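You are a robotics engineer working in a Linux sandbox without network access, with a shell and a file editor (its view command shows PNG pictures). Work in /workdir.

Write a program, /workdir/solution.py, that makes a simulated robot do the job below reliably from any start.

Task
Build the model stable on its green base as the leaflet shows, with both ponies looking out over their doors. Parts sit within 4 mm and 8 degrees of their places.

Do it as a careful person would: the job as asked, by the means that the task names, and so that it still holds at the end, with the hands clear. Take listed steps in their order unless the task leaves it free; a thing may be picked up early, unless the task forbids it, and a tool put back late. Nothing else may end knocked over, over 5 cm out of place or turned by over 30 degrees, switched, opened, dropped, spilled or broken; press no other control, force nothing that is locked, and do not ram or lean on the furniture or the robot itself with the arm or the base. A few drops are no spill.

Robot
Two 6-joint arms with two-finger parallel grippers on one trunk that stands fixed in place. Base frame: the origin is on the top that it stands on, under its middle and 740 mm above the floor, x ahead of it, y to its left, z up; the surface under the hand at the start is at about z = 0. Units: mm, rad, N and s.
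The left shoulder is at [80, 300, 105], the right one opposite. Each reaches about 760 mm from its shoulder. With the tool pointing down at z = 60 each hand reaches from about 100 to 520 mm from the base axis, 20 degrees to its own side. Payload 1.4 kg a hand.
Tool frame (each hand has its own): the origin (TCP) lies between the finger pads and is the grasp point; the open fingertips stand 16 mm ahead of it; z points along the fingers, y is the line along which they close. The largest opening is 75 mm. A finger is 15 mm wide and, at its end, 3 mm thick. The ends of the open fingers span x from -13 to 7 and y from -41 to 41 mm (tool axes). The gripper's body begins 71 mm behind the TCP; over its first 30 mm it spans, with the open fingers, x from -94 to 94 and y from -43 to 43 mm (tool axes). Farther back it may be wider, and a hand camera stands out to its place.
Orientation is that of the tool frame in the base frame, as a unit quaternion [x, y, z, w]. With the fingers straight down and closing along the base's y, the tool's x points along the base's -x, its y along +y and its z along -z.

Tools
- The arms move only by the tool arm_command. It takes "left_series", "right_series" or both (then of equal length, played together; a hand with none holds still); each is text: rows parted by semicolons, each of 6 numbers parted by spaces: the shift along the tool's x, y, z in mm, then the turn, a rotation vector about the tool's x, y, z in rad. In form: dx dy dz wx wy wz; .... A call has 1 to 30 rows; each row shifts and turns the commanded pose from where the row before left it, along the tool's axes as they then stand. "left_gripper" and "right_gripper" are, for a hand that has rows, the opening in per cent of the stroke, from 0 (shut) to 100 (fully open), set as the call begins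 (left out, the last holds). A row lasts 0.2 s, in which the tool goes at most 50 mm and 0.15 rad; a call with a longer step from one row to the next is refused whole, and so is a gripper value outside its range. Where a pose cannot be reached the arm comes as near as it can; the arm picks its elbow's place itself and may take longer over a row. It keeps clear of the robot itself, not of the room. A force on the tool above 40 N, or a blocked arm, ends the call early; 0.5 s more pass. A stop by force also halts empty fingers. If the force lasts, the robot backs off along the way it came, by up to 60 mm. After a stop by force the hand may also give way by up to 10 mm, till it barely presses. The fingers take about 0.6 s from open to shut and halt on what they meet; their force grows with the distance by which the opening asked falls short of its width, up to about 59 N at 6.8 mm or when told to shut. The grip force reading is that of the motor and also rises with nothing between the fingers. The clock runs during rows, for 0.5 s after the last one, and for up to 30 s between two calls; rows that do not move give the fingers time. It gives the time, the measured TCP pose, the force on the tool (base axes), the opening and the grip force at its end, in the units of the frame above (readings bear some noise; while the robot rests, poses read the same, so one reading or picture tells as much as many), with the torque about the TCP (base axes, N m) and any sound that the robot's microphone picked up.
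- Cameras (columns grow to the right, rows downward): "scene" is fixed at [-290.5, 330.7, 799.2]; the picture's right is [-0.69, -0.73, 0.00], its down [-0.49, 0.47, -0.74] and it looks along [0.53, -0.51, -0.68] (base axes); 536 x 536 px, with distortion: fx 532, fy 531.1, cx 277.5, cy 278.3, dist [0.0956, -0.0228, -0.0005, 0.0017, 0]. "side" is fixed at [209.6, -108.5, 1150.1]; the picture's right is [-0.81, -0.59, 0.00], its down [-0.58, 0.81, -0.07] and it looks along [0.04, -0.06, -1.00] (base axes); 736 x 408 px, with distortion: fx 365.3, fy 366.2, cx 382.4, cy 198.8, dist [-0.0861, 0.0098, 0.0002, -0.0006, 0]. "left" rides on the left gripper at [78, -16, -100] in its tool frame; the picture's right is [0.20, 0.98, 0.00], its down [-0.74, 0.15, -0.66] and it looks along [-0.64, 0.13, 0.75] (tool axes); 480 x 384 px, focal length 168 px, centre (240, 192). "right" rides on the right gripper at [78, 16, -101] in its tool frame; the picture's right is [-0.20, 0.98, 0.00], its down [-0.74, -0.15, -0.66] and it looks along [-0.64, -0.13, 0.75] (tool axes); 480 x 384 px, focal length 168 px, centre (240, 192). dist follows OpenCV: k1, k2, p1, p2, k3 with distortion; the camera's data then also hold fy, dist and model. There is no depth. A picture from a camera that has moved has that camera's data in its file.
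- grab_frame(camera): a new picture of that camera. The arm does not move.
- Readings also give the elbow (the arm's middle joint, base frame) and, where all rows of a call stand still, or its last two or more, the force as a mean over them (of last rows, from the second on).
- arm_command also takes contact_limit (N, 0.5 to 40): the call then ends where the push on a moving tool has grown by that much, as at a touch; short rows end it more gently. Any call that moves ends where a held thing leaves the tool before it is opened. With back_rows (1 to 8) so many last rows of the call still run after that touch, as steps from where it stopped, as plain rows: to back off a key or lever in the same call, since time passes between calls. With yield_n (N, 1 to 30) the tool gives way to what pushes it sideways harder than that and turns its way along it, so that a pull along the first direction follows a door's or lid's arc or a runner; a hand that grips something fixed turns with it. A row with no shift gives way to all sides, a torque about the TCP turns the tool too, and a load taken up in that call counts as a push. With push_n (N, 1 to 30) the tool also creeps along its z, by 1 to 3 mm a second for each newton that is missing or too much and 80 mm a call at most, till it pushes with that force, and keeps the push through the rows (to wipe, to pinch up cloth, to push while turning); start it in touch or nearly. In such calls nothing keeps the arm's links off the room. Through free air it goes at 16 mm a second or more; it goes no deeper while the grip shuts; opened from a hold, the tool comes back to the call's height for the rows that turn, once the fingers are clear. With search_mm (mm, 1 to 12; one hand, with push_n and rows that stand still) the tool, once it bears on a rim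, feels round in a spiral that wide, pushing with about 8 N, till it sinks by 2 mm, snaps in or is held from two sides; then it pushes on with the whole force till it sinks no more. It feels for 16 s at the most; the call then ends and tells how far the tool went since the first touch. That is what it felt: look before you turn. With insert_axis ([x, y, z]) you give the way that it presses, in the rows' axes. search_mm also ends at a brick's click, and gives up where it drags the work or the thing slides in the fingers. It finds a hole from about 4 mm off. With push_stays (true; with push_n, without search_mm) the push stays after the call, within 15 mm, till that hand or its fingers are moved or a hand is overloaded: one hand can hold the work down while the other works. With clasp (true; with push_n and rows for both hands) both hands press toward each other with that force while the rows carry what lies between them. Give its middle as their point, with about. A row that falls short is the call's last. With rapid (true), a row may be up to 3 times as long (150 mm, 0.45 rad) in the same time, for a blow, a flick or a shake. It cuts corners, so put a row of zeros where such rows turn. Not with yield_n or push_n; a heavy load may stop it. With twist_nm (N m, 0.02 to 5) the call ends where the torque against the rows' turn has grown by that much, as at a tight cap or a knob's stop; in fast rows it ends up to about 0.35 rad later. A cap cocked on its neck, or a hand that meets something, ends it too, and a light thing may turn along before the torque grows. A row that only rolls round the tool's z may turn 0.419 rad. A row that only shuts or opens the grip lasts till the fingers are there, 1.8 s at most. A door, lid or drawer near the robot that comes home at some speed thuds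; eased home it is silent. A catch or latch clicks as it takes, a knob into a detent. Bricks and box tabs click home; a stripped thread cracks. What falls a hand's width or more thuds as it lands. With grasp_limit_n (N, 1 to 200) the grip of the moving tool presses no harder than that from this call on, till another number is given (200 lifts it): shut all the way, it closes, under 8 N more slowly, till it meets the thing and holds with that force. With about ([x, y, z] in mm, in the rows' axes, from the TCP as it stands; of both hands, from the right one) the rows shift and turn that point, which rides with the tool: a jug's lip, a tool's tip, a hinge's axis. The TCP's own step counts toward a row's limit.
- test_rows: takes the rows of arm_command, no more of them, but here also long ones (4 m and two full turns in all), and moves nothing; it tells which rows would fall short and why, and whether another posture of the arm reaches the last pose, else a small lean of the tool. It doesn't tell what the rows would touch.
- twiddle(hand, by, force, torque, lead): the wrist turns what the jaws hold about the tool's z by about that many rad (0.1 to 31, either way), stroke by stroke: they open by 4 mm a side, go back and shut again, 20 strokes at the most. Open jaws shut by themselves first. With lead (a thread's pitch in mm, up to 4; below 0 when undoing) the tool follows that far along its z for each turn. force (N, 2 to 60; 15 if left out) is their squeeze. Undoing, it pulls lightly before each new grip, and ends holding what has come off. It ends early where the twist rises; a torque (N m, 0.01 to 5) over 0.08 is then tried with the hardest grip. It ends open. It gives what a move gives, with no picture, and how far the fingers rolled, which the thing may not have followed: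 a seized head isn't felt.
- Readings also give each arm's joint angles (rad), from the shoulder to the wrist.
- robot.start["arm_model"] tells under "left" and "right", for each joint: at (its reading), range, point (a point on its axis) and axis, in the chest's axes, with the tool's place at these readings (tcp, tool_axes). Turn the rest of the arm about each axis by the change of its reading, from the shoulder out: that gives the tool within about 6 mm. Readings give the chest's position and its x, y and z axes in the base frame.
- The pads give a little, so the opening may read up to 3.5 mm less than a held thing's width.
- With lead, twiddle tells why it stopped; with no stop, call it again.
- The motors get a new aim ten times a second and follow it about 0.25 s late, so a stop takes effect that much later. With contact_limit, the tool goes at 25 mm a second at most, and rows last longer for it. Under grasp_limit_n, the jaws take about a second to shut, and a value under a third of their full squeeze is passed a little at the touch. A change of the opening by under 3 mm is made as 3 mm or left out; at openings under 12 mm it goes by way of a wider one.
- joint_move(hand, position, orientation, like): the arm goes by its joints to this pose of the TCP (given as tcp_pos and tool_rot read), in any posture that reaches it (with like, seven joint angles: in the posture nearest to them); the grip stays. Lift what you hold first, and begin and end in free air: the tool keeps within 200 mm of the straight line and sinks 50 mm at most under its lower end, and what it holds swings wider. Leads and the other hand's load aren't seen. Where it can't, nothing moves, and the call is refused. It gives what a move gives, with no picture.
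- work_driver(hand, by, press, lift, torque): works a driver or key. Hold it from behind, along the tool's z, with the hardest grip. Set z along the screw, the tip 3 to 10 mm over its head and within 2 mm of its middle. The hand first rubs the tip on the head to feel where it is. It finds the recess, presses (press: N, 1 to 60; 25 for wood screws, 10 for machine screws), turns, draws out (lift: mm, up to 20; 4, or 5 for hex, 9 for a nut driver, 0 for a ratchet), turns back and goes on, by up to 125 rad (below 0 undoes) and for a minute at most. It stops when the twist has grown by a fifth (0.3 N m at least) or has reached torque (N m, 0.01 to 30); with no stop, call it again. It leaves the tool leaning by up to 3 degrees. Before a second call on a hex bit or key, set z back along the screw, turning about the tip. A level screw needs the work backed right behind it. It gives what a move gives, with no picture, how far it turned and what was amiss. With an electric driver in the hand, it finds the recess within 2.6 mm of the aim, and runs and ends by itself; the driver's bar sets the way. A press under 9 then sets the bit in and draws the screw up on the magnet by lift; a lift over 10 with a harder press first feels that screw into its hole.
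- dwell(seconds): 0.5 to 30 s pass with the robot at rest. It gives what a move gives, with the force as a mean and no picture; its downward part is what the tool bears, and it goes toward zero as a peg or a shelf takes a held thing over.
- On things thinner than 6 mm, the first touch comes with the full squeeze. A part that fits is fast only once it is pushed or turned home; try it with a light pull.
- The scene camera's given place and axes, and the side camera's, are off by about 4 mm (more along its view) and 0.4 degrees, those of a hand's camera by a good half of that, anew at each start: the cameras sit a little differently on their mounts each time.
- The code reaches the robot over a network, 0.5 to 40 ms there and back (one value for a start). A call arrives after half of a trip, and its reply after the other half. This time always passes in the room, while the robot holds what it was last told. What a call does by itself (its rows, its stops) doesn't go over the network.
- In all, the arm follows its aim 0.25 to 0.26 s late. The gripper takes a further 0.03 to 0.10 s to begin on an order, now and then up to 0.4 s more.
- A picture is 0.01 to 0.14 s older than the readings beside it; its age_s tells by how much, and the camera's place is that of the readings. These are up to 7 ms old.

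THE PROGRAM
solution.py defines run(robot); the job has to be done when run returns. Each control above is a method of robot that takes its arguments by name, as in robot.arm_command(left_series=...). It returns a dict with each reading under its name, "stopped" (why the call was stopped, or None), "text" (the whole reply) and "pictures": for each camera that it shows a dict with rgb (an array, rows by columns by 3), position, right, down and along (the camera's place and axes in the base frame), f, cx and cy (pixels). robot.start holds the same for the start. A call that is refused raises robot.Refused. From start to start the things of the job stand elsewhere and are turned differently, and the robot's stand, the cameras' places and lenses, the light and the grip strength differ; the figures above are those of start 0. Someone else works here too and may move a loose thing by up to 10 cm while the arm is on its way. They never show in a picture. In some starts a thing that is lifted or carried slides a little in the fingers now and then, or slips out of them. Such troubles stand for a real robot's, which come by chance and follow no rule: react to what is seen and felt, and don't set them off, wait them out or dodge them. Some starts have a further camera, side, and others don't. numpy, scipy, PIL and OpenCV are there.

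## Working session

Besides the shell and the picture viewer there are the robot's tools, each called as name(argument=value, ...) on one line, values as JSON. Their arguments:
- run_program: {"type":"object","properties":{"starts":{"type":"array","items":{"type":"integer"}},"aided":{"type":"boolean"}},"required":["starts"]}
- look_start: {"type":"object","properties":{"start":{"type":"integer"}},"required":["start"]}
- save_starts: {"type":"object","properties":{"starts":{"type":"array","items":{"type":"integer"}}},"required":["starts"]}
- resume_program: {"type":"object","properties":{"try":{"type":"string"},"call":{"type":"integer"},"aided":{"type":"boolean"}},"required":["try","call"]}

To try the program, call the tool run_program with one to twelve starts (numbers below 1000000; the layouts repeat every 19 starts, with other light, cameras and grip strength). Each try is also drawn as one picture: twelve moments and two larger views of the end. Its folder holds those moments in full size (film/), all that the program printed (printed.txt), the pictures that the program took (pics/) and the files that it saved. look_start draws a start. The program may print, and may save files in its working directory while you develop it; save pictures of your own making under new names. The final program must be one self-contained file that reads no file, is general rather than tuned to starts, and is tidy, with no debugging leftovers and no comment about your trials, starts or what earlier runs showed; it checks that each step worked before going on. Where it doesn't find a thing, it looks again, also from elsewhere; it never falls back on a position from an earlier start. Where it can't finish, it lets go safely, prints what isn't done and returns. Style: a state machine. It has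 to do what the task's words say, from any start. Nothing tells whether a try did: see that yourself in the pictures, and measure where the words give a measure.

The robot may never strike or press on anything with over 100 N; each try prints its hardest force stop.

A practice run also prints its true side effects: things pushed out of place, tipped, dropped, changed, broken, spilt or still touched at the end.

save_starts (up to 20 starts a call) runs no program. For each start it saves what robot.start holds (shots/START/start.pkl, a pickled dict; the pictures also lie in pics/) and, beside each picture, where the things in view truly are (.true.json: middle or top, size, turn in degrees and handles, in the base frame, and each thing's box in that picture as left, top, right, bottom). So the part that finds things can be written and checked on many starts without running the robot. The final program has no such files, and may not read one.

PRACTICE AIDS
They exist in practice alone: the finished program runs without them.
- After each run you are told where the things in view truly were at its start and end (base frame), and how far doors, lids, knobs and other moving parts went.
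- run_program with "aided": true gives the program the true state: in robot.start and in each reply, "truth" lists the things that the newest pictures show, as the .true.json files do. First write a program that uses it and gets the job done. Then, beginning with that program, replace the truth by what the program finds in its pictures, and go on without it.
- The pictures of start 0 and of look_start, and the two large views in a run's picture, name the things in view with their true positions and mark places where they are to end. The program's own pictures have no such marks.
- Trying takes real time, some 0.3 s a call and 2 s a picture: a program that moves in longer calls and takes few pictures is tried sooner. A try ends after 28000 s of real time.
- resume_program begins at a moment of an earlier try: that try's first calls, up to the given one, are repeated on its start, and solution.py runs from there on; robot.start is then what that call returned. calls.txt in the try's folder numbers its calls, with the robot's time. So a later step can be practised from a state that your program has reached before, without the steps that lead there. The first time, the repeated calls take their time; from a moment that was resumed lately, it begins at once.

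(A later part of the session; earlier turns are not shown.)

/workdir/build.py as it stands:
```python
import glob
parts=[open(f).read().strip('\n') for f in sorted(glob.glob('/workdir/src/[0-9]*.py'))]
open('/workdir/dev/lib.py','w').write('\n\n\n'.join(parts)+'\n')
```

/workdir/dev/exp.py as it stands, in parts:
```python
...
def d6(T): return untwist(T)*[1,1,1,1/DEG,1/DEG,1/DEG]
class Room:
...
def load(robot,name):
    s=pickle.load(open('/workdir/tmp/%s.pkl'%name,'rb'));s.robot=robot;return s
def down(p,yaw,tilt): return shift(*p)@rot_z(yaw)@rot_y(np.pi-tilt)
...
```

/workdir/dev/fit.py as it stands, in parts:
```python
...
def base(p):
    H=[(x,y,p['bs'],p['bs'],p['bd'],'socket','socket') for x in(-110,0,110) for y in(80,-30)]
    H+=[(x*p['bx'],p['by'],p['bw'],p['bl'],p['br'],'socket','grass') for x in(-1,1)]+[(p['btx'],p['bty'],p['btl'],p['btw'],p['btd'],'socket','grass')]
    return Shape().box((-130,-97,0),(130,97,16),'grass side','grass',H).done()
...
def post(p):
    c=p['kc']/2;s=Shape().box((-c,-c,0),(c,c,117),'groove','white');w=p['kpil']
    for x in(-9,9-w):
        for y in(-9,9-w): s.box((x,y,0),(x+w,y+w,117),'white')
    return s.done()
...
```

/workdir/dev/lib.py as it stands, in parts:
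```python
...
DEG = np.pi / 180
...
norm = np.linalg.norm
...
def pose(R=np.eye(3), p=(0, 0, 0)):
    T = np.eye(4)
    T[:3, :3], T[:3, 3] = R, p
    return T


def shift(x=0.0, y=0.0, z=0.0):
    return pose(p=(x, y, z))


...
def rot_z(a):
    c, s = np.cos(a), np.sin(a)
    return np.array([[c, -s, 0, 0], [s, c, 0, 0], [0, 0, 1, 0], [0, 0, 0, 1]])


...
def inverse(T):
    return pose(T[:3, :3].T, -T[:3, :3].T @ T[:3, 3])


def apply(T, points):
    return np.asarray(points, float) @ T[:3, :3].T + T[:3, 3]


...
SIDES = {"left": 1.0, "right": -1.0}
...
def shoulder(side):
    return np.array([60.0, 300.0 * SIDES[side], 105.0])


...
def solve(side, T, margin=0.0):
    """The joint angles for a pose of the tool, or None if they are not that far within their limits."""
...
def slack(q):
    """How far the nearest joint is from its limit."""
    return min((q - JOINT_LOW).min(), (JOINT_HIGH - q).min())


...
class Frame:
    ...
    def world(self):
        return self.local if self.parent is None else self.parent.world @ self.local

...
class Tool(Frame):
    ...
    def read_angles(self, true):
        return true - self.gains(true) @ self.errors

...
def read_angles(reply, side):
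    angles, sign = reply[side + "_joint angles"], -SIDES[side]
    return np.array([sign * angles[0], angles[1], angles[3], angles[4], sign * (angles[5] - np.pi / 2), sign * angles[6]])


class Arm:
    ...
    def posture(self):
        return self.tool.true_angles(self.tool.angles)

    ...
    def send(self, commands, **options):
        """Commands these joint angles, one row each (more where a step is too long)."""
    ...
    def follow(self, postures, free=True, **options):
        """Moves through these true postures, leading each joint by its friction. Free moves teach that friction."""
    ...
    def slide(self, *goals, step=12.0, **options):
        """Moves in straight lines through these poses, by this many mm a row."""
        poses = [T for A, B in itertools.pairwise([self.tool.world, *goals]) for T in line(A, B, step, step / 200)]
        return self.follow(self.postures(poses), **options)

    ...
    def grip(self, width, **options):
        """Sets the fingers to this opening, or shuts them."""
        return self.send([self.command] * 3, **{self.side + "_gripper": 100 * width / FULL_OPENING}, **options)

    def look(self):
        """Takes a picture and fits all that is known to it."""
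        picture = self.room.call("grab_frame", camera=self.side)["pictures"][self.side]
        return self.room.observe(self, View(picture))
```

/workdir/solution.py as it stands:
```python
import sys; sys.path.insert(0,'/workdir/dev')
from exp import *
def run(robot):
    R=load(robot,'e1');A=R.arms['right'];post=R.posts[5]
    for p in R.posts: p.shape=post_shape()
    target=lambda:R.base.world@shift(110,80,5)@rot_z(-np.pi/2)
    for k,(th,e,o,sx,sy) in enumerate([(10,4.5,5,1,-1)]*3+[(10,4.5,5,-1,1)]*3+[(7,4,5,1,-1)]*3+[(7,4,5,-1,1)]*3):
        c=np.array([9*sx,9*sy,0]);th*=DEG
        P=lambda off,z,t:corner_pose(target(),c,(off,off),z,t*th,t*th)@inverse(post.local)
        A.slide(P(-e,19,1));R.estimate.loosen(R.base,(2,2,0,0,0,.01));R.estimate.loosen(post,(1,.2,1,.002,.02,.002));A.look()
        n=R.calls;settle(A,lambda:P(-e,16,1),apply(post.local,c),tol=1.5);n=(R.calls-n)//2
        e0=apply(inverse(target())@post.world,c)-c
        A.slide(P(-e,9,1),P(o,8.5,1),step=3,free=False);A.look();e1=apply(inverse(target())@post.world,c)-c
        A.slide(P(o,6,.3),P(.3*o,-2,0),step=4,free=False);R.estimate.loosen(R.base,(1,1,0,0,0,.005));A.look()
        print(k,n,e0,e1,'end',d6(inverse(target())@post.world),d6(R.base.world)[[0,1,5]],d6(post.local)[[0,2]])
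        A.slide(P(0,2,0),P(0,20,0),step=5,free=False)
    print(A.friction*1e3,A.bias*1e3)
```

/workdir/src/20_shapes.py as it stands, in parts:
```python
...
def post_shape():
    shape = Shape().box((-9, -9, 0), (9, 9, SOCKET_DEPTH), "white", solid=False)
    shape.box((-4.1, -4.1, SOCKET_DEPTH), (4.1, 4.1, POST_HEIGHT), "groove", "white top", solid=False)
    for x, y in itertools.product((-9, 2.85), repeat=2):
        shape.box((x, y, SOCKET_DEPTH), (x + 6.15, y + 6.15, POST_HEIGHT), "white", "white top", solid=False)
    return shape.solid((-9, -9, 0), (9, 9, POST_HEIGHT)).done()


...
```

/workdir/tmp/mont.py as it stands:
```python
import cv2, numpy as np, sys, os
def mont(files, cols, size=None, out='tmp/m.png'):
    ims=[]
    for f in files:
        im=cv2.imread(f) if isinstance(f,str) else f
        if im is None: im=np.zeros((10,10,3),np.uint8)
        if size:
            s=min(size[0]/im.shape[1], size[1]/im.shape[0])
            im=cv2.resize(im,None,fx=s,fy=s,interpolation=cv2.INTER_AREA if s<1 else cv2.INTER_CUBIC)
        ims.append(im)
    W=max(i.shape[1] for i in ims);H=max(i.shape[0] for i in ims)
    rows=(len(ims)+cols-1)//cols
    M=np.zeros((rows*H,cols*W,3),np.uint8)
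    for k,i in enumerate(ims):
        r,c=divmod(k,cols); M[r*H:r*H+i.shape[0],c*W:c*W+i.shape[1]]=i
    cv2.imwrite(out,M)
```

View /workdir/tmp/m.png

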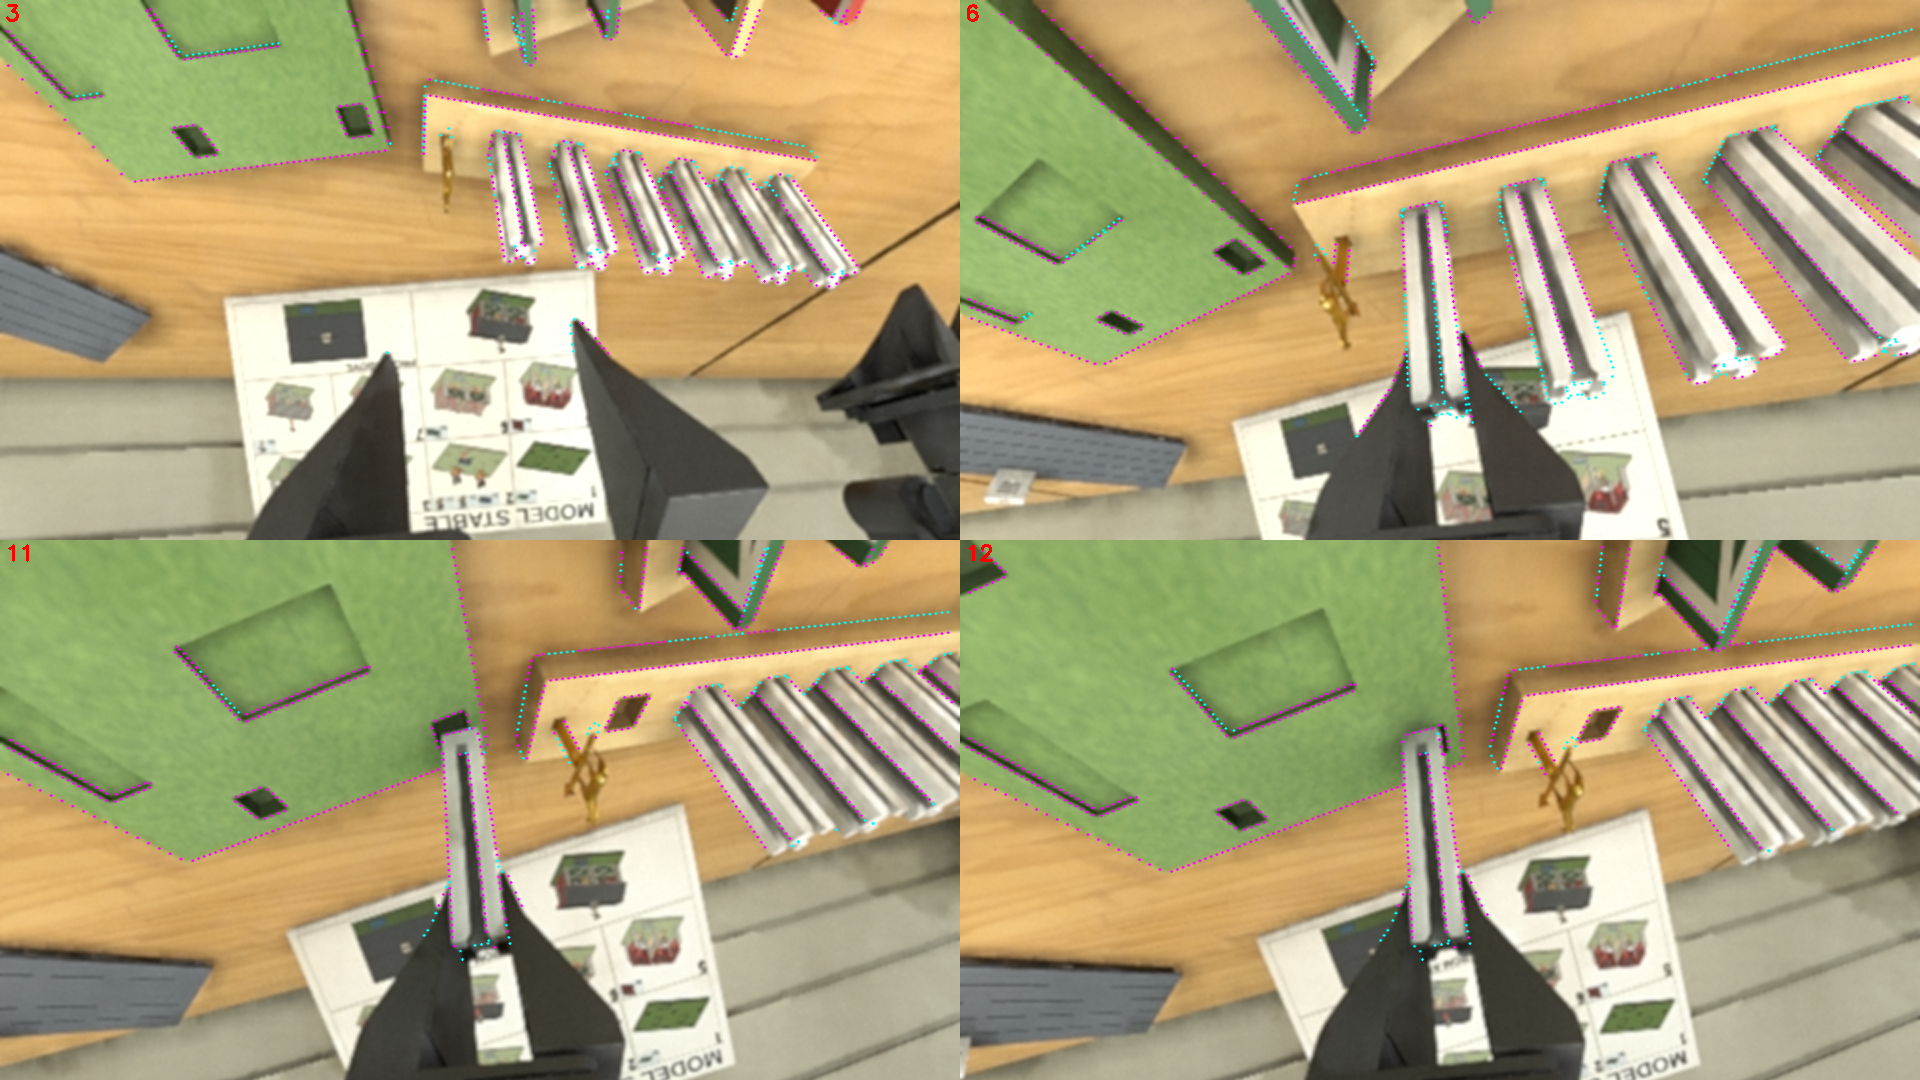

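```bash
cd /workdir; cat runs/009_start3/solution.py; head -c 5000 runs/009_start3/printed.txt
```

```text
import sys; sys.path.insert(0,'/workdir/dev')
from x import *
def run(robot):
    x=X(robot);h='right';log=[]
    def cmd(q,n=1,hold=0):
        q0=ik(h,x.C[h]);path=[fk(h,q0+(q-q0)*(k+1)/n) for k in range(n)]+[fk(h,q)]*hold
        x.send(h,path);log.append((tag,q.copy(),ik(h,tcp(x.r,h)),joints(x.r,h),x.r[h+'_wrist_force'],x.r['time']));pickle.dump(log,open('fr.pkl','wb'))
    T=down_pose((330,-300,210),0,np.radians(25))
    x.jgo(h,T);q=ik(h,T)
    tag='steps'
    S=np.array([1,1,1,2,2,2])*.0015
    seq=list(range(0,16))+list(range(16,-16,-1))+list(range(-16,8))
    for k in seq: cmd(q+S*k)
    tag='repeat'
    rng=np.random.default_rng(0)
    for n in (2,4,10):
        for k in range(6):
            cmd(q+S*rng.uniform(20,30,6),3);cmd(q+S*rng.uniform(-2,2,6),n)
    tag='dither'
    for k in range(6):
        qq=q+S*rng.uniform(-4,4,6)
        path=[fk(h,qq+S*a*(-1)**j) for j,a in enumerate(np.linspace(12,0,12))]
        x.send(h,path);log.append((tag,qq.copy(),ik(h,tcp(x.r,h)),joints(x.r,h),x.r[h+'_wrist_force'],x.r['time']))
    pickle.dump(log,open('fr.pkl','wb'))
```

```bash
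cd /workdir; python -c "
import pickle,numpy as np
np.set_printoptions(precision=1,suppress=True,linewidth=170)
L=pickle.load(open('runs/009_start3/fr.pkl','rb'))
q0=L[0][1]
for i,(t,q,m,j,f,tm) in enumerate(L):
    if t=='repeat' and i%2==1 or t=='dither': print(t,(m-q)*1e3,(q-q0)*1e3)
for i,(t,q,m,j,f,tm) in enumerate(L):
    if t=='steps' and i<48 and i%2==0: print(t,(m-q0)*1e3,(q-q0)*1e3)
"
```

```text
repeat [ 2.  11.2 12.9  8.6  9.4  8. ] [ 0.6  1.4  0.3  5.2  3.8 -6. ]
repeat [ 1.2 10.1  5.1 11.8  4.6  0.9] [-1.2 -0.5 -2.8 -4.5  2.   1.8]
repeat [ 4.2 12.9  7.5  9.2 13.1  2.7] [ 1.1 -0.7 -2.2  2.7  0.3 -2.3]
repeat [ 3.9 12.9  5.6 16.1  8.9  1.9] [ 0.6 -1.  -0.7  4.7 -3.3  1.5]
repeat [ 5.7 13.9  2.4 16.2 11.7  2.2] [-1.  -2.1 -0.3  3.6 -3.2 -5.4]
repeat [ 6.6  9.3  5.5 15.7 13.4 12.9] [-1.8  2.7 -0.8 -4.7  1.5  5.1]
repeat [ 9.1  9.5 13.4  9.6 15.3 11.3] [ 2.7 -0.2  1.5 -0.   0.4  3.4]
repeat [ 4.1  6.5 12.9  8.2 12.6  7.6] [ 2.6  2.8 -2.9  4.4  5.8  5.5]
repeat [ 2.6  6.1  5.  12.8  6.   6.3] [ 1.8  2.5 -1.4  0.5 -0.7  5.2]
repeat [ 4.   3.3 10.4 12.5 14.2  9. ] [ 1.5  0.1  2.6 -5.2  4.1 -5.2]
repeat [ 3.9  9.3 14.2  8.5  7.8  5.8] [ 2.3 -1.6 -2.3 -2.5  1.   0.6]
repeat [ 2.7  7.6  9.3 11.9  7.8  7.3] [ 2.8 -0.8  0.3  1.1  4.2 -4.3]
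repeat [ 4.   7.6 11.6 14.1 13.4  8.7] [-2.9 -0.8 -2.5  1.8 -2.7  2.4]
repeat [ 7.1  5.  13.   7.3 11.5 11.1] [-0.1  2.9  1.7 -2.3 -2.8  4.4]
repeat [ 5.8  5.7 11.6 10.1 10.2  4. ] [2.3 1.9 1.  5.5 5.1 3. ]
repeat [ 8.9  9.1 11.5 13.3 13.5 10. ] [-0.6  2.5  0.4  0.9 -3.7  0.3]
repeat [ 6.4  6.6  8.8 14.4 11.   8.2] [ 2.9  0.5 -1.1 -3.7  2.1 -3.7]
repeat [ 7.2  2.7 18.9  6.3 11.4  7.3] [-1.9 -0.7 -2.6  2.7 -4.9 -1.3]
dither [ 1.7 -6.1  9.  -0.6  1.4 -1.6] [ 4.5 -0.3  5.   6.4 10.  -8.9]
dither [ 5.  -1.5  6.5  1.5  5.   2.7] [-5.1 -5.2  4.4  3.2 -0.1 -8.1]
dither [-0.4 -4.   4.7  0.7  3.8  0. ] [ 2.1 -2.2  2.5 -1.   0.2  7. ]
dither [ 0.5  0.5  6.7 -8.8  3.  -4.4] [-4.9  0.9 -3.6  7.4 -0.3 11.7]
dither [ 3.3 -3.5  8.  -4.2  3.3  0.8] [-3.8  5.6  3.6 -0.4  7.5  2.5]
dither [ 2.3 -6.4  5.  -1.4  1.4  2.6] [ 1.9  5.  -5.2  8.  -2.8 -4.2]
steps [ 5.1  0.  -3.8  8.8 -5.7  6.4] [0. 0. 0. 0. 0. 0.]
steps [ 4.7  0.8  2.5  7.6 -5.9  6. ] [3. 3. 3. 6. 6. 6.]
steps [7.1 0.5 4.6 8.2 2.9 6.5] [ 6.  6.  6. 12. 12. 12.]
steps [ 5.5  1.8  6.4 13.1  8.5  5.7] [ 9.  9.  9. 18. 18. 18.]
steps [10.4  2.1 11.3 14.2 17.5 14.9] [12. 12. 12. 24. 24. 24.]
steps [13.5 11.1 13.8 21.3 21.6 23.5] [15. 15. 15. 30. 30. 30.]
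steps [12.7 13.8 12.9 25.5 26.3 28. ] [18. 18. 18. 36. 36. 36.]
steps [17.2 15.9 18.  35.  33.4 31.3] [21. 21. 21. 42. 42. 42.]
steps [21.5 16.4 24.5 34.5 44.5 43.9] [24. 24. 24. 48. 48. 48.]
steps [20.4 19.6 24.7 35.2 41.6 41.4] [21. 21. 21. 42. 42. 42.]
steps [17.4 19.6 24.3 35.4 38.6 38.9] [18. 18. 18. 36. 36. 36.]
steps [18.7 20.2 23.  36.1 38.7 38.2] [15. 15. 15. 30. 30. 30.]
steps [15.5 18.9 19.7 28.2 30.2 26.2] [12. 12. 12. 24. 24. 24.]
steps [12.9 13.9 17.3 21.2 25.2 22.3] [ 9.  9.  9. 18. 18. 18.]
steps [11.8 15.3 13.4 19.5 24.4 19.2] [ 6.  6.  6. 12. 12. 12.]
steps [ 9.9 13.   8.2 16.6 19.6 16.2] [3. 3. 3. 6. 6. 6.]
steps [ 6.4 11.3  6.1 10.1 11.2  8.1] [0. 0. 0. 0. 0. 0.]
steps [7.5 0.6 5.7 0.8 7.  5.9] [-3. -3. -3. -6. -6. -6.]
steps [-0.8 -2.   4.8 -4.1 -4.2  0.2] [ -6.  -6.  -6. -12. -12. -12.]
steps [ -4.4  -2.9   1.1  -9.6 -10.6  -6.1] [ -9.  -9.  -9. -18. -18. -18.]
steps [ -5.3  -3.6  -5.7 -16.6 -11.4 -17. ] [-12. -12. -12. -24. -24. -24.]
steps [ -8.8  -7.8  -8.5 -17.2 -19.4 -20.6] [-15. -15. -15. -30. -30. -30.]
steps [-13.6  -8.1 -10.1 -25.7 -28.  -25.2] [-18. -18. -18. -36. -36. -36.]
steps [-14.  -12.  -12.4 -29.5 -30.9 -35.1] [-21. -21. -21. -42. -42. -42.]
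```

```bash
cd /workdir; python build.py; cat > solution.py <<'EOF'
import sys; sys.path.insert(0,'/workdir/dev')
from exp import *
def run(robot):
    R=load(robot,'e1');A=R.arms['right'];post=R.posts[5]
    for p in R.posts: p.shape=post_shape()
    target=lambda:R.base.world@shift(110,80,5)@rot_z(-np.pi/2)
    G=target()@shift(z=20)@inverse(post.local)
    q=A.tool.read_angles(solve('right',G))
    up=A.tool.read_angles(solve('right',shift(z=15)@G))-q
    print(up*1e3)
    back=np.where(abs(up)>.02,up,np.sign(up)*.025)
    for name,prof in (('4rows',np.linspace(1,0,5)[1:]),('8rows',np.linspace(1,0,9)[1:]),('1row',[0.]),('ease',[.6,.35,.2,.1,.05,.02,0])):
        for k in range(5):
            A.send([q+back*1.3]*2)
            A.send([q+back*s for s in prof]);A.look()
            print(name,d6(inverse(target())@post.world),((A.tool.angles-q)*1e3).round(0))
EOF
```

```text
(no output)
```

resume_program(try="010_start4", call=21)

```text
start 4: the program ran to its end; ended at 82 s after 60 calls; force stops 0; side effects: st post5 is still touched; picture: runs/012_start4/film.png
truly, at the start (base frame, mm): stable base middle [282.0, -316.0, 8.0], turned 13.0 degrees; grooved post middle [377.0, 129.0, 64.0], turned -91.0 degrees; grooved post middle [376.0, 81.0, 64.0], turned -91.0 degrees; grooved post middle [375.0, 33.0, 64.0], turned -91.0 degrees; grooved post middle [375.0, -15.0, 64.0], turned -91.0 degrees; grooved post middle [374.0, -63.0, 64.0], turned -91.0 degrees; grooved post middle [373.0, -111.0, 64.0], turned -91.0 degrees; red wall middle [176.0, 81.0, 55.0], turned 22.0 degrees; red wall middle [190.0, 45.0, 55.0], turned 22.0 degrees; red wall middle [205.0, 9.0, 55.0], turned 22.0 degrees; red wall middle [220.0, -27.0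, 55.0], turned 22.0 degrees; stall divider middle [234.0, -63.0, 55.0], turned 22.0 degrees; green half door middle [249.0, -99.0, 33.0], turned 22.0 degrees; green half door middle [264.0, -135.0, 33.0], turned 22.0 degrees; brown pony middle [128.0, -533.0, 39.0], turned -57.0 degrees; grey pony middle [189.0, -669.0, 39.0], turned -105.0 degrees
truly, at the end (base frame, mm): stable base middle [282.0, -316.0, 8.0], turned 13.0 degrees; grooved post middle [377.0, 129.0, 64.0], turned -91.0 degrees; grooved post middle [376.0, 81.0, 64.0], turned -91.0 degrees; grooved post middle [375.0, 33.0, 64.0], turned -91.0 degrees; grooved post middle [374.0, -15.0, 64.0], turned -91.0 degrees; grooved post middle [374.0, -63.0, 64.0], turned -91.0 degrees; grooved post middle [369.0, -210.0, 81.0], turned -76.0 degrees; red wall middle [176.0, 81.0, 55.0], turned 22.0 degrees; red wall middle [190.0, 45.0, 55.0], turned 22.0 degrees; red wall middle [205.0, 9.0, 55.0], turned 22.0 degrees; red wall middle [220.0, -27.0, 55.0], turned 22.0 degrees; stall divider middle [234.0, -63.0, 55.0], turned 22.0 degrees; green half door middle [249.0, -99.0, 33.0], turned 22.0 degrees; green half door middle [264.0, -135.0, 33.0], turned 22.0 degrees; brown pony middle [128.0, -533.0, 39.0], turned -57.0 degrees; grey pony middle [189.0, -669.0, 39.0], turned -105.0 degrees
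[  0.     1.06 -60.61  59.55  -0.     0.  ]
4rows [-2.19 -1.22 18.08 -0.74  0.56  0.27] [ 2. 14. -7. 10. -8. -3.]
4rows [-1.8  -1.19 18.32 -0.87  0.51  0.25] [  2.  17. -12.  13.  -7.  -2.]
4rows [-2.62 -1.6  18.6  -0.65  0.75  0.35] [ -0.  10.  -5.  10. -10.  -2.]
4rows [-4.37 -1.1  19.08 -0.78  1.12  0.35] [ -1.  15. -12.  13. -17.  -2.]
4rows [-2.86 -0.77 18.08 -0.62  0.77  0.22] [ 2. 12. -5.  6. -8. -2.]
8rows [-3.11 -0.5  17.96 -0.68  0.88  0.27] [ -0.  14.  -7.   6. -12.  -2.]
8rows [-2.07 -1.89 18.05 -1.15  0.63  0.19] [  2.  19. -14.  17.  -7.  -3.]
8rows [-2.81 -0.26 18.94 -0.88  0.8   0.24] [  2.  19. -16.  15. -10.  -3.]
8rows [-2.93 -1.84 17.8  -1.2   0.81  0.16] [  2.  20. -14.  17. -10.  -2.]
8rows [-1.99 -0.99 17.98 -0.98  0.56 -0.04] [  4.  19. -12.  13.  -5.  -0.]
1row [-3.3  -1.3  17.4  -1.18  0.77 -0.05] [  6.  22. -14.  15.  -7.   2.]
1row [-4.02 -1.34 16.34 -1.26  0.9  -0.13] [  4.  24. -12.  11.  -8.   5.]
1row [-3.69 -0.96 16.22 -1.25  0.76 -0.14] [  6.  24. -14.  11.  -5.   5.]
1row [-3.58 -0.05 16.65 -1.19  0.73 -0.18] [  6.  27. -17.  11.  -5.   5.]
1row [-4.69  0.03 17.32 -1.08  0.96 -0.08] [  6.  24. -16.  11.  -8.   4.]
ease [-3.32 -1.66 18.31 -1.18  0.69 -0.05] [  6.  20. -16.  18.  -5.   2.]
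ease [-3.58 -1.78 16.92 -1.06  0.77 -0.11] [ 6. 17. -7. 10. -7.  4.]
ease [-4.85 -2.62 17.55 -1.31  1.06  0.03] [  4.  20. -12.  17. -12.   2.]
ease [-5.28 -1.26 18.18 -0.94  1.17  0.13] [  2.  17. -10.  11. -14.  -0.]
ease [-4.57 -1.79 17.98 -1.18  0.98 -0.04] [  4.  20. -14.  17. -10.   2.]
```

```bash
cd /workdir
python -c "
import sys;sys.path.insert(0,'tmp')
from mont import mont
mont(['shots/%d/pics/000_scene.png'%n for n in range(19) if n!=15],6,size=(330,330))"; cp tmp/m.png tmp/m1.png;  python -c "
import sys;sys.path.insert(0,'tmp')
from mont import mont
mont(['shots/%d/pics/000_%s.png'%(n,'left' if n in (2,5,8,14,17,18) else 'right') for n in range(19) if n!=15],6,size=(330,264))"
```

```text
(no output)
```

View /workdir/tmp/m1.png

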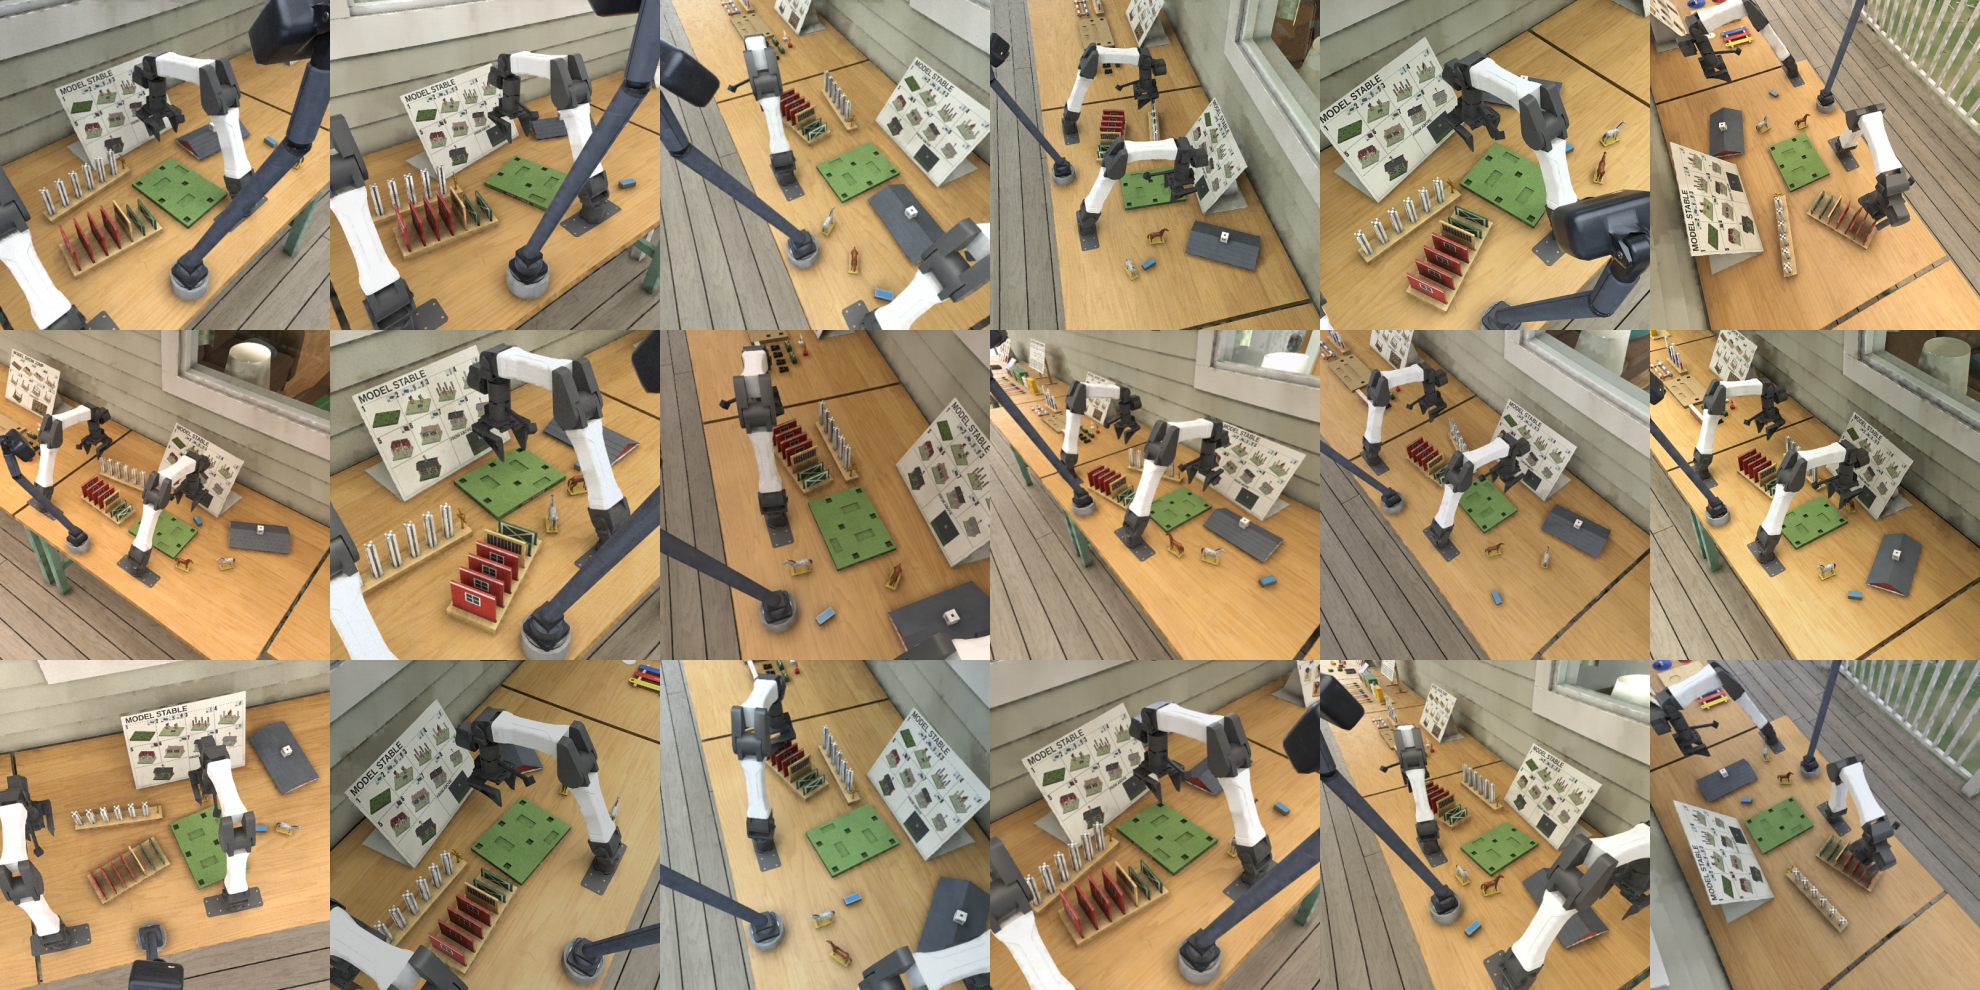

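View /workdir/tmp/m.png

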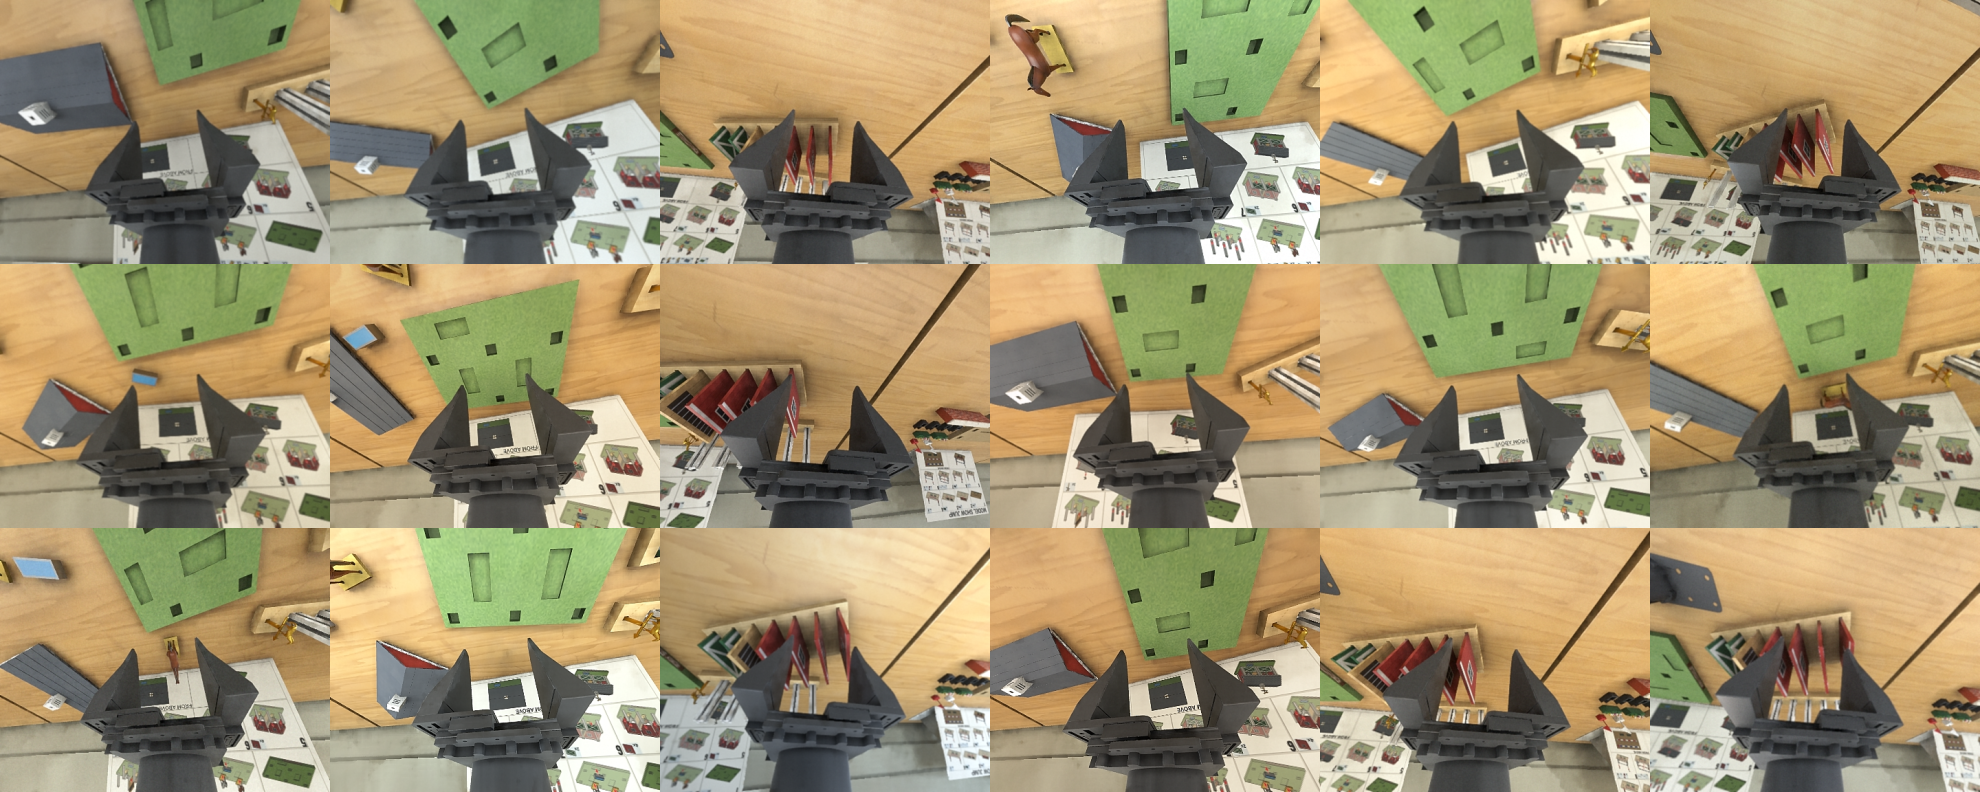

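```bash
cd /workdir; cat > tmp/t.py <<'EOF'
import sys; sys.path.insert(0,'/workdir/dev')
from exp import *
for r,z,t in ((210,190,8),(200,185,8),(180,185,8),(240,265,25),(220,270,28),(200,270,28),(338,175,12),(338,185,15)):
    q=solve('right',down((60+r,-300,z),0,t*DEG),-1);print(r,z,t,q,slack(q),apply(down((r,0,z),0,t*DEG),(78,0,-100)))
EOF
python tmp/t.py
cat > solution.py <<'EOF'
import sys; sys.path.insert(0,'/workdir/dev')
from exp import *
def run(robot):
    R=Room(robot,0);log=[]
    for h,A in R.arms.items():
        s=SIDES[h];y0=A.posture[0]
        P=lambda r,z,t,y:pose(p=shoulder(h)*[1,1,0])@rot_z(y)@down((r,0,z),0,t*DEG)
        r0=norm((A.tool.world[:3,3]-shoulder(h))[:2])
        A.slide(P(r0,180,15,y0),P(200,185,9,y0),step=20)
        A.grip(30)
        for (r,z,t),ys in (((200,185,9),(-45,-5,35,75,110)),((220,268,28),(95,50,5,-40))):
            for y in ys:
                q=solve(h,P(r,z,t,y*s*DEG));q0=A.posture;n=int(abs(q-q0).max()/.12)+1
                A.follow([q0+(q-q0)*(k+1)/n for k in range(n)])
                p=robot.grab_frame(camera=h)['pictures'][h]
                log.append((h,A.tool.angles.copy(),A.opening,{k:p[k] for k in('rgb','f','cx','cy')}))
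        q=solve(h,P(200,200,15,60*s*DEG));q0=A.posture;n=int(abs(q-q0).max()/.12)+1
        A.follow([q0+(q-q0)*(k+1)/n for k in range(n)])
    pickle.dump(log,open('survey.pkl','wb'))
EOF
```

```text
210 190 8 [ 0.   -0.16  1.7   1.47 -0.    0.  ] 0.06968345376129426 [118.84   0.   278.17]
200 185 8 [ 0.   -0.2   1.75  1.45 -0.    0.  ] 0.08200605615459589 [108.84   0.   273.17]
180 185 8 [ 0.   -0.28  1.81  1.47 -0.    0.  ] 0.06312095107048732 [ 88.84   0.   273.17]
240 265 25 [ 0.   -0.2   1.44  1.47 -0.    0.  ] 0.06388761742965676 [127.05   0.   322.67]
220 270 28 [ 0.   -0.31  1.5   1.46 -0.    0.  ] 0.07616568975807758 [104.18   0.   321.68]
200 270 28 [ 0.   -0.37  1.54  1.49 -0.    0.  ] 0.04868765385955687 [ 84.18   0.   321.68]
338 175 12 [ 0.    0.25  1.33  1.36 -0.    0.  ] 0.18063234301946607 [240.91   0.   256.6 ]
338 185 15 [ 0.    0.21  1.34  1.33 -0.    0.  ] 0.20555165333390302 [236.78   0.   261.4 ]
```

run_program(starts=[7])

```text
start 7: the program ran to its end; ended at 48 s after 42 calls; force stops 0; side effects: none; picture: runs/013_start7/film.png
truly, at the start (base frame, mm): stable base middle [412.0, -298.0, 8.0], turned -92.0 degrees; grooved post middle [370.0, 211.0, 64.0], turned -94.0 degrees; grooved post middle [367.0, 164.0, 64.0], turned -94.0 degrees; grooved post middle [363.0, 116.0, 64.0], turned -94.0 degrees; grooved post middle [360.0, 68.0, 64.0], turned -94.0 degrees; grooved post middle [356.0, 20.0, 64.0], turned -94.0 degrees; grooved post middle [352.0, -28.0, 64.0], turned -94.0 degrees; red wall middle [140.0, 69.0, 55.0], turned 23.0 degrees; red wall middle [155.0, 33.0, 55.0], turned 23.0 degrees; red wall middle [170.0, -3.0, 55.0], turned 23.0 degrees; red wall middle [185.0, -39.0, 55.0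], turned 23.0 degrees; stall divider middle [200.0, -75.0, 55.0], turned 23.0 degrees; green half door middle [215.0, -111.0, 33.0], turned 23.0 degrees; green half door middle [230.0, -147.0, 33.0], turned 23.0 degrees; brown pony middle [249.0, -415.0, 39.0], turned -117.0 degrees; grey pony middle [217.0, -259.0, 39.0], turned -43.0 degrees
truly, at the end (base frame, mm): stable base middle [412.0, -298.0, 8.0], turned -92.0 degrees; grooved post middle [370.0, 211.0, 64.0], turned -94.0 degrees; grooved post middle [367.0, 164.0, 64.0], turned -94.0 degrees; grooved post middle [363.0, 116.0, 64.0], turned -94.0 degrees; grooved post middle [360.0, 68.0, 64.0], turned -94.0 degrees; grooved post middle [356.0, 20.0, 64.0], turned -94.0 degrees; grooved post middle [352.0, -28.0, 64.0], turned -94.0 degrees; red wall middle [140.0, 69.0, 55.0], turned 23.0 degrees; red wall middle [155.0, 33.0, 55.0], turned 23.0 degrees; red wall middle [170.0, -3.0, 55.0], turned 23.0 degrees; red wall middle [185.0, -39.0, 55.0], turned 23.0 degrees; stall divider middle [200.0, -75.0, 55.0], turned 23.0 degrees; green half door middle [215.0, -111.0, 33.0], turned 23.0 degrees; green half door middle [230.0, -147.0, 33.0], turned 23.0 degrees; brown pony middle [249.0, -415.0, 39.0], turned -117.0 degrees; grey pony middle [217.0, -259.0, 39.0], turned -43.0 degrees
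```

```bash
cd /workdir; python -c "
import sys,pickle;sys.path.insert(0,'tmp')
from mont import mont
L=pickle.load(open('runs/013_start7/survey.pkl','rb'))
mont([l[3]['rgb'][:300,:,::-1].copy() for l in L],5,size=(400,250))"
```

```text
(no output)
```

View /workdir/tmp/m.png

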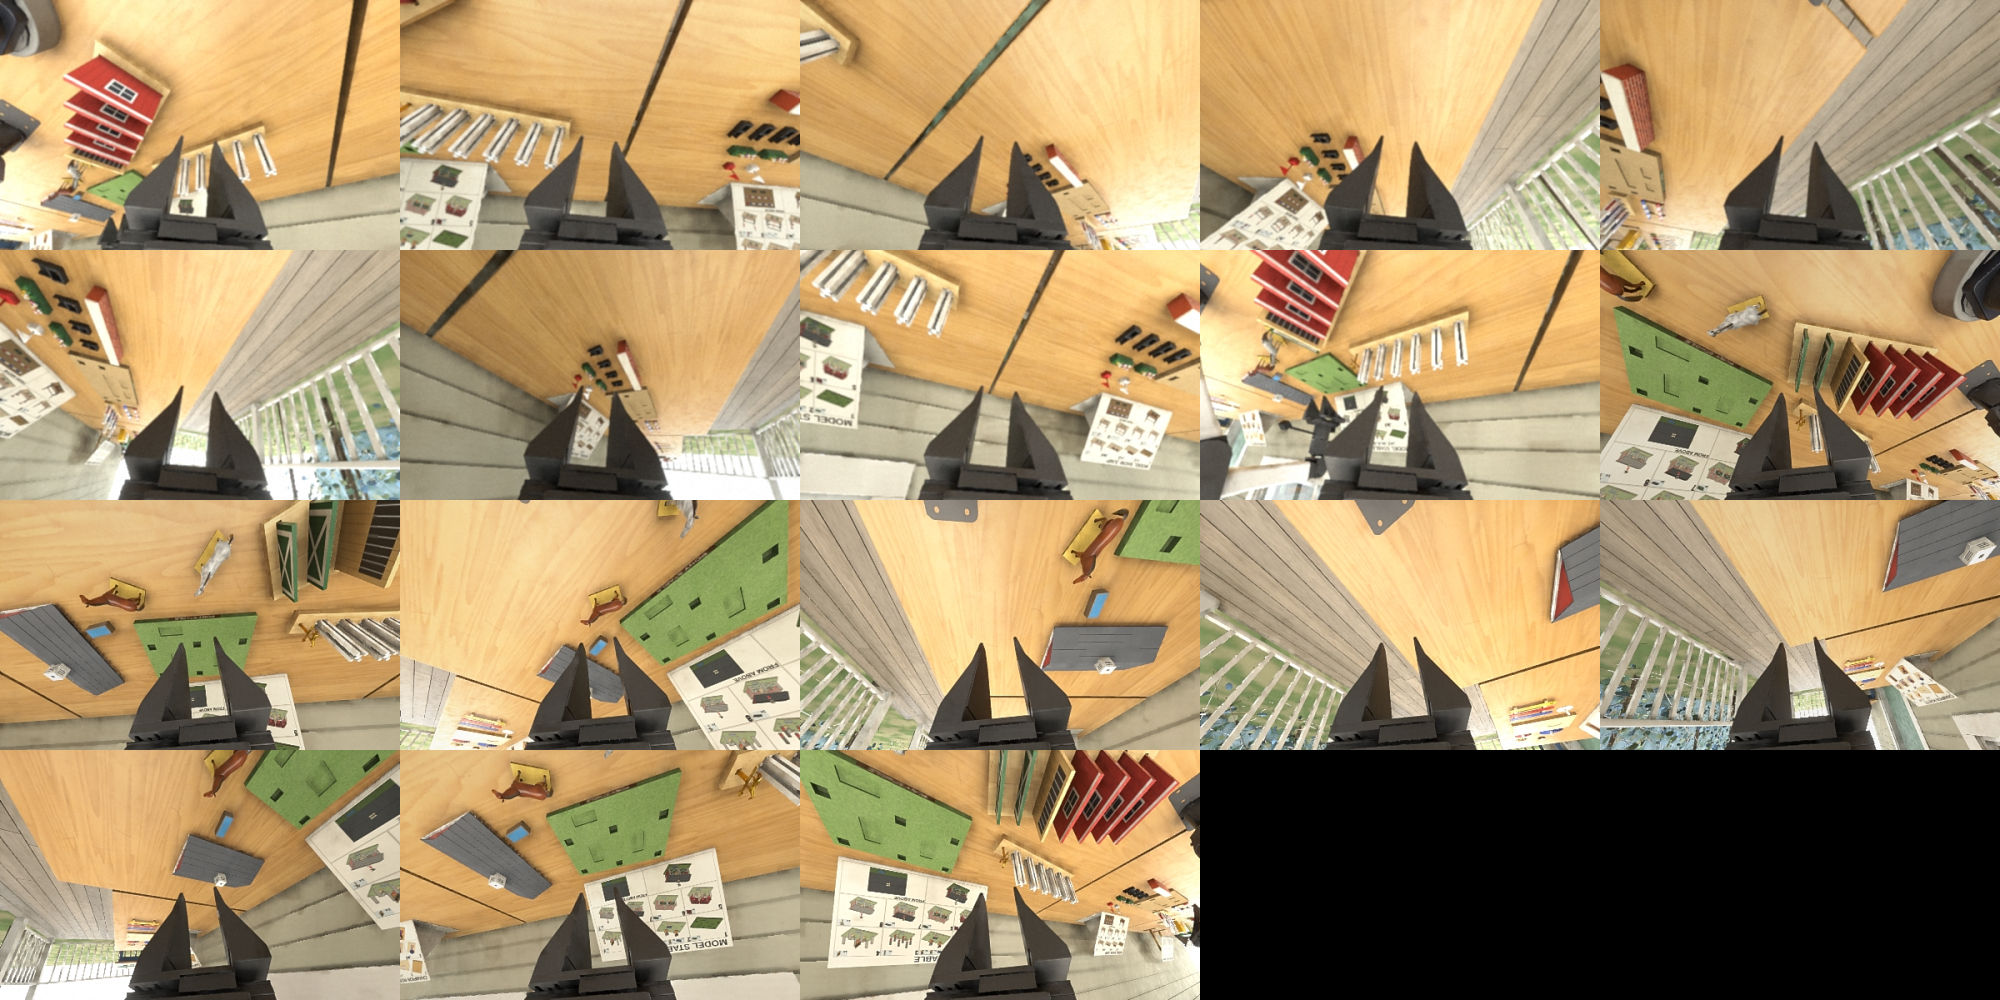

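```bash
cd /workdir; sed -i 's/(-45,-5,35,75,110)/(-45,-5,35,72)/; s/(95,50,5,-40)/(60,10,-40)/' solution.py
```

```text
(no output)
```

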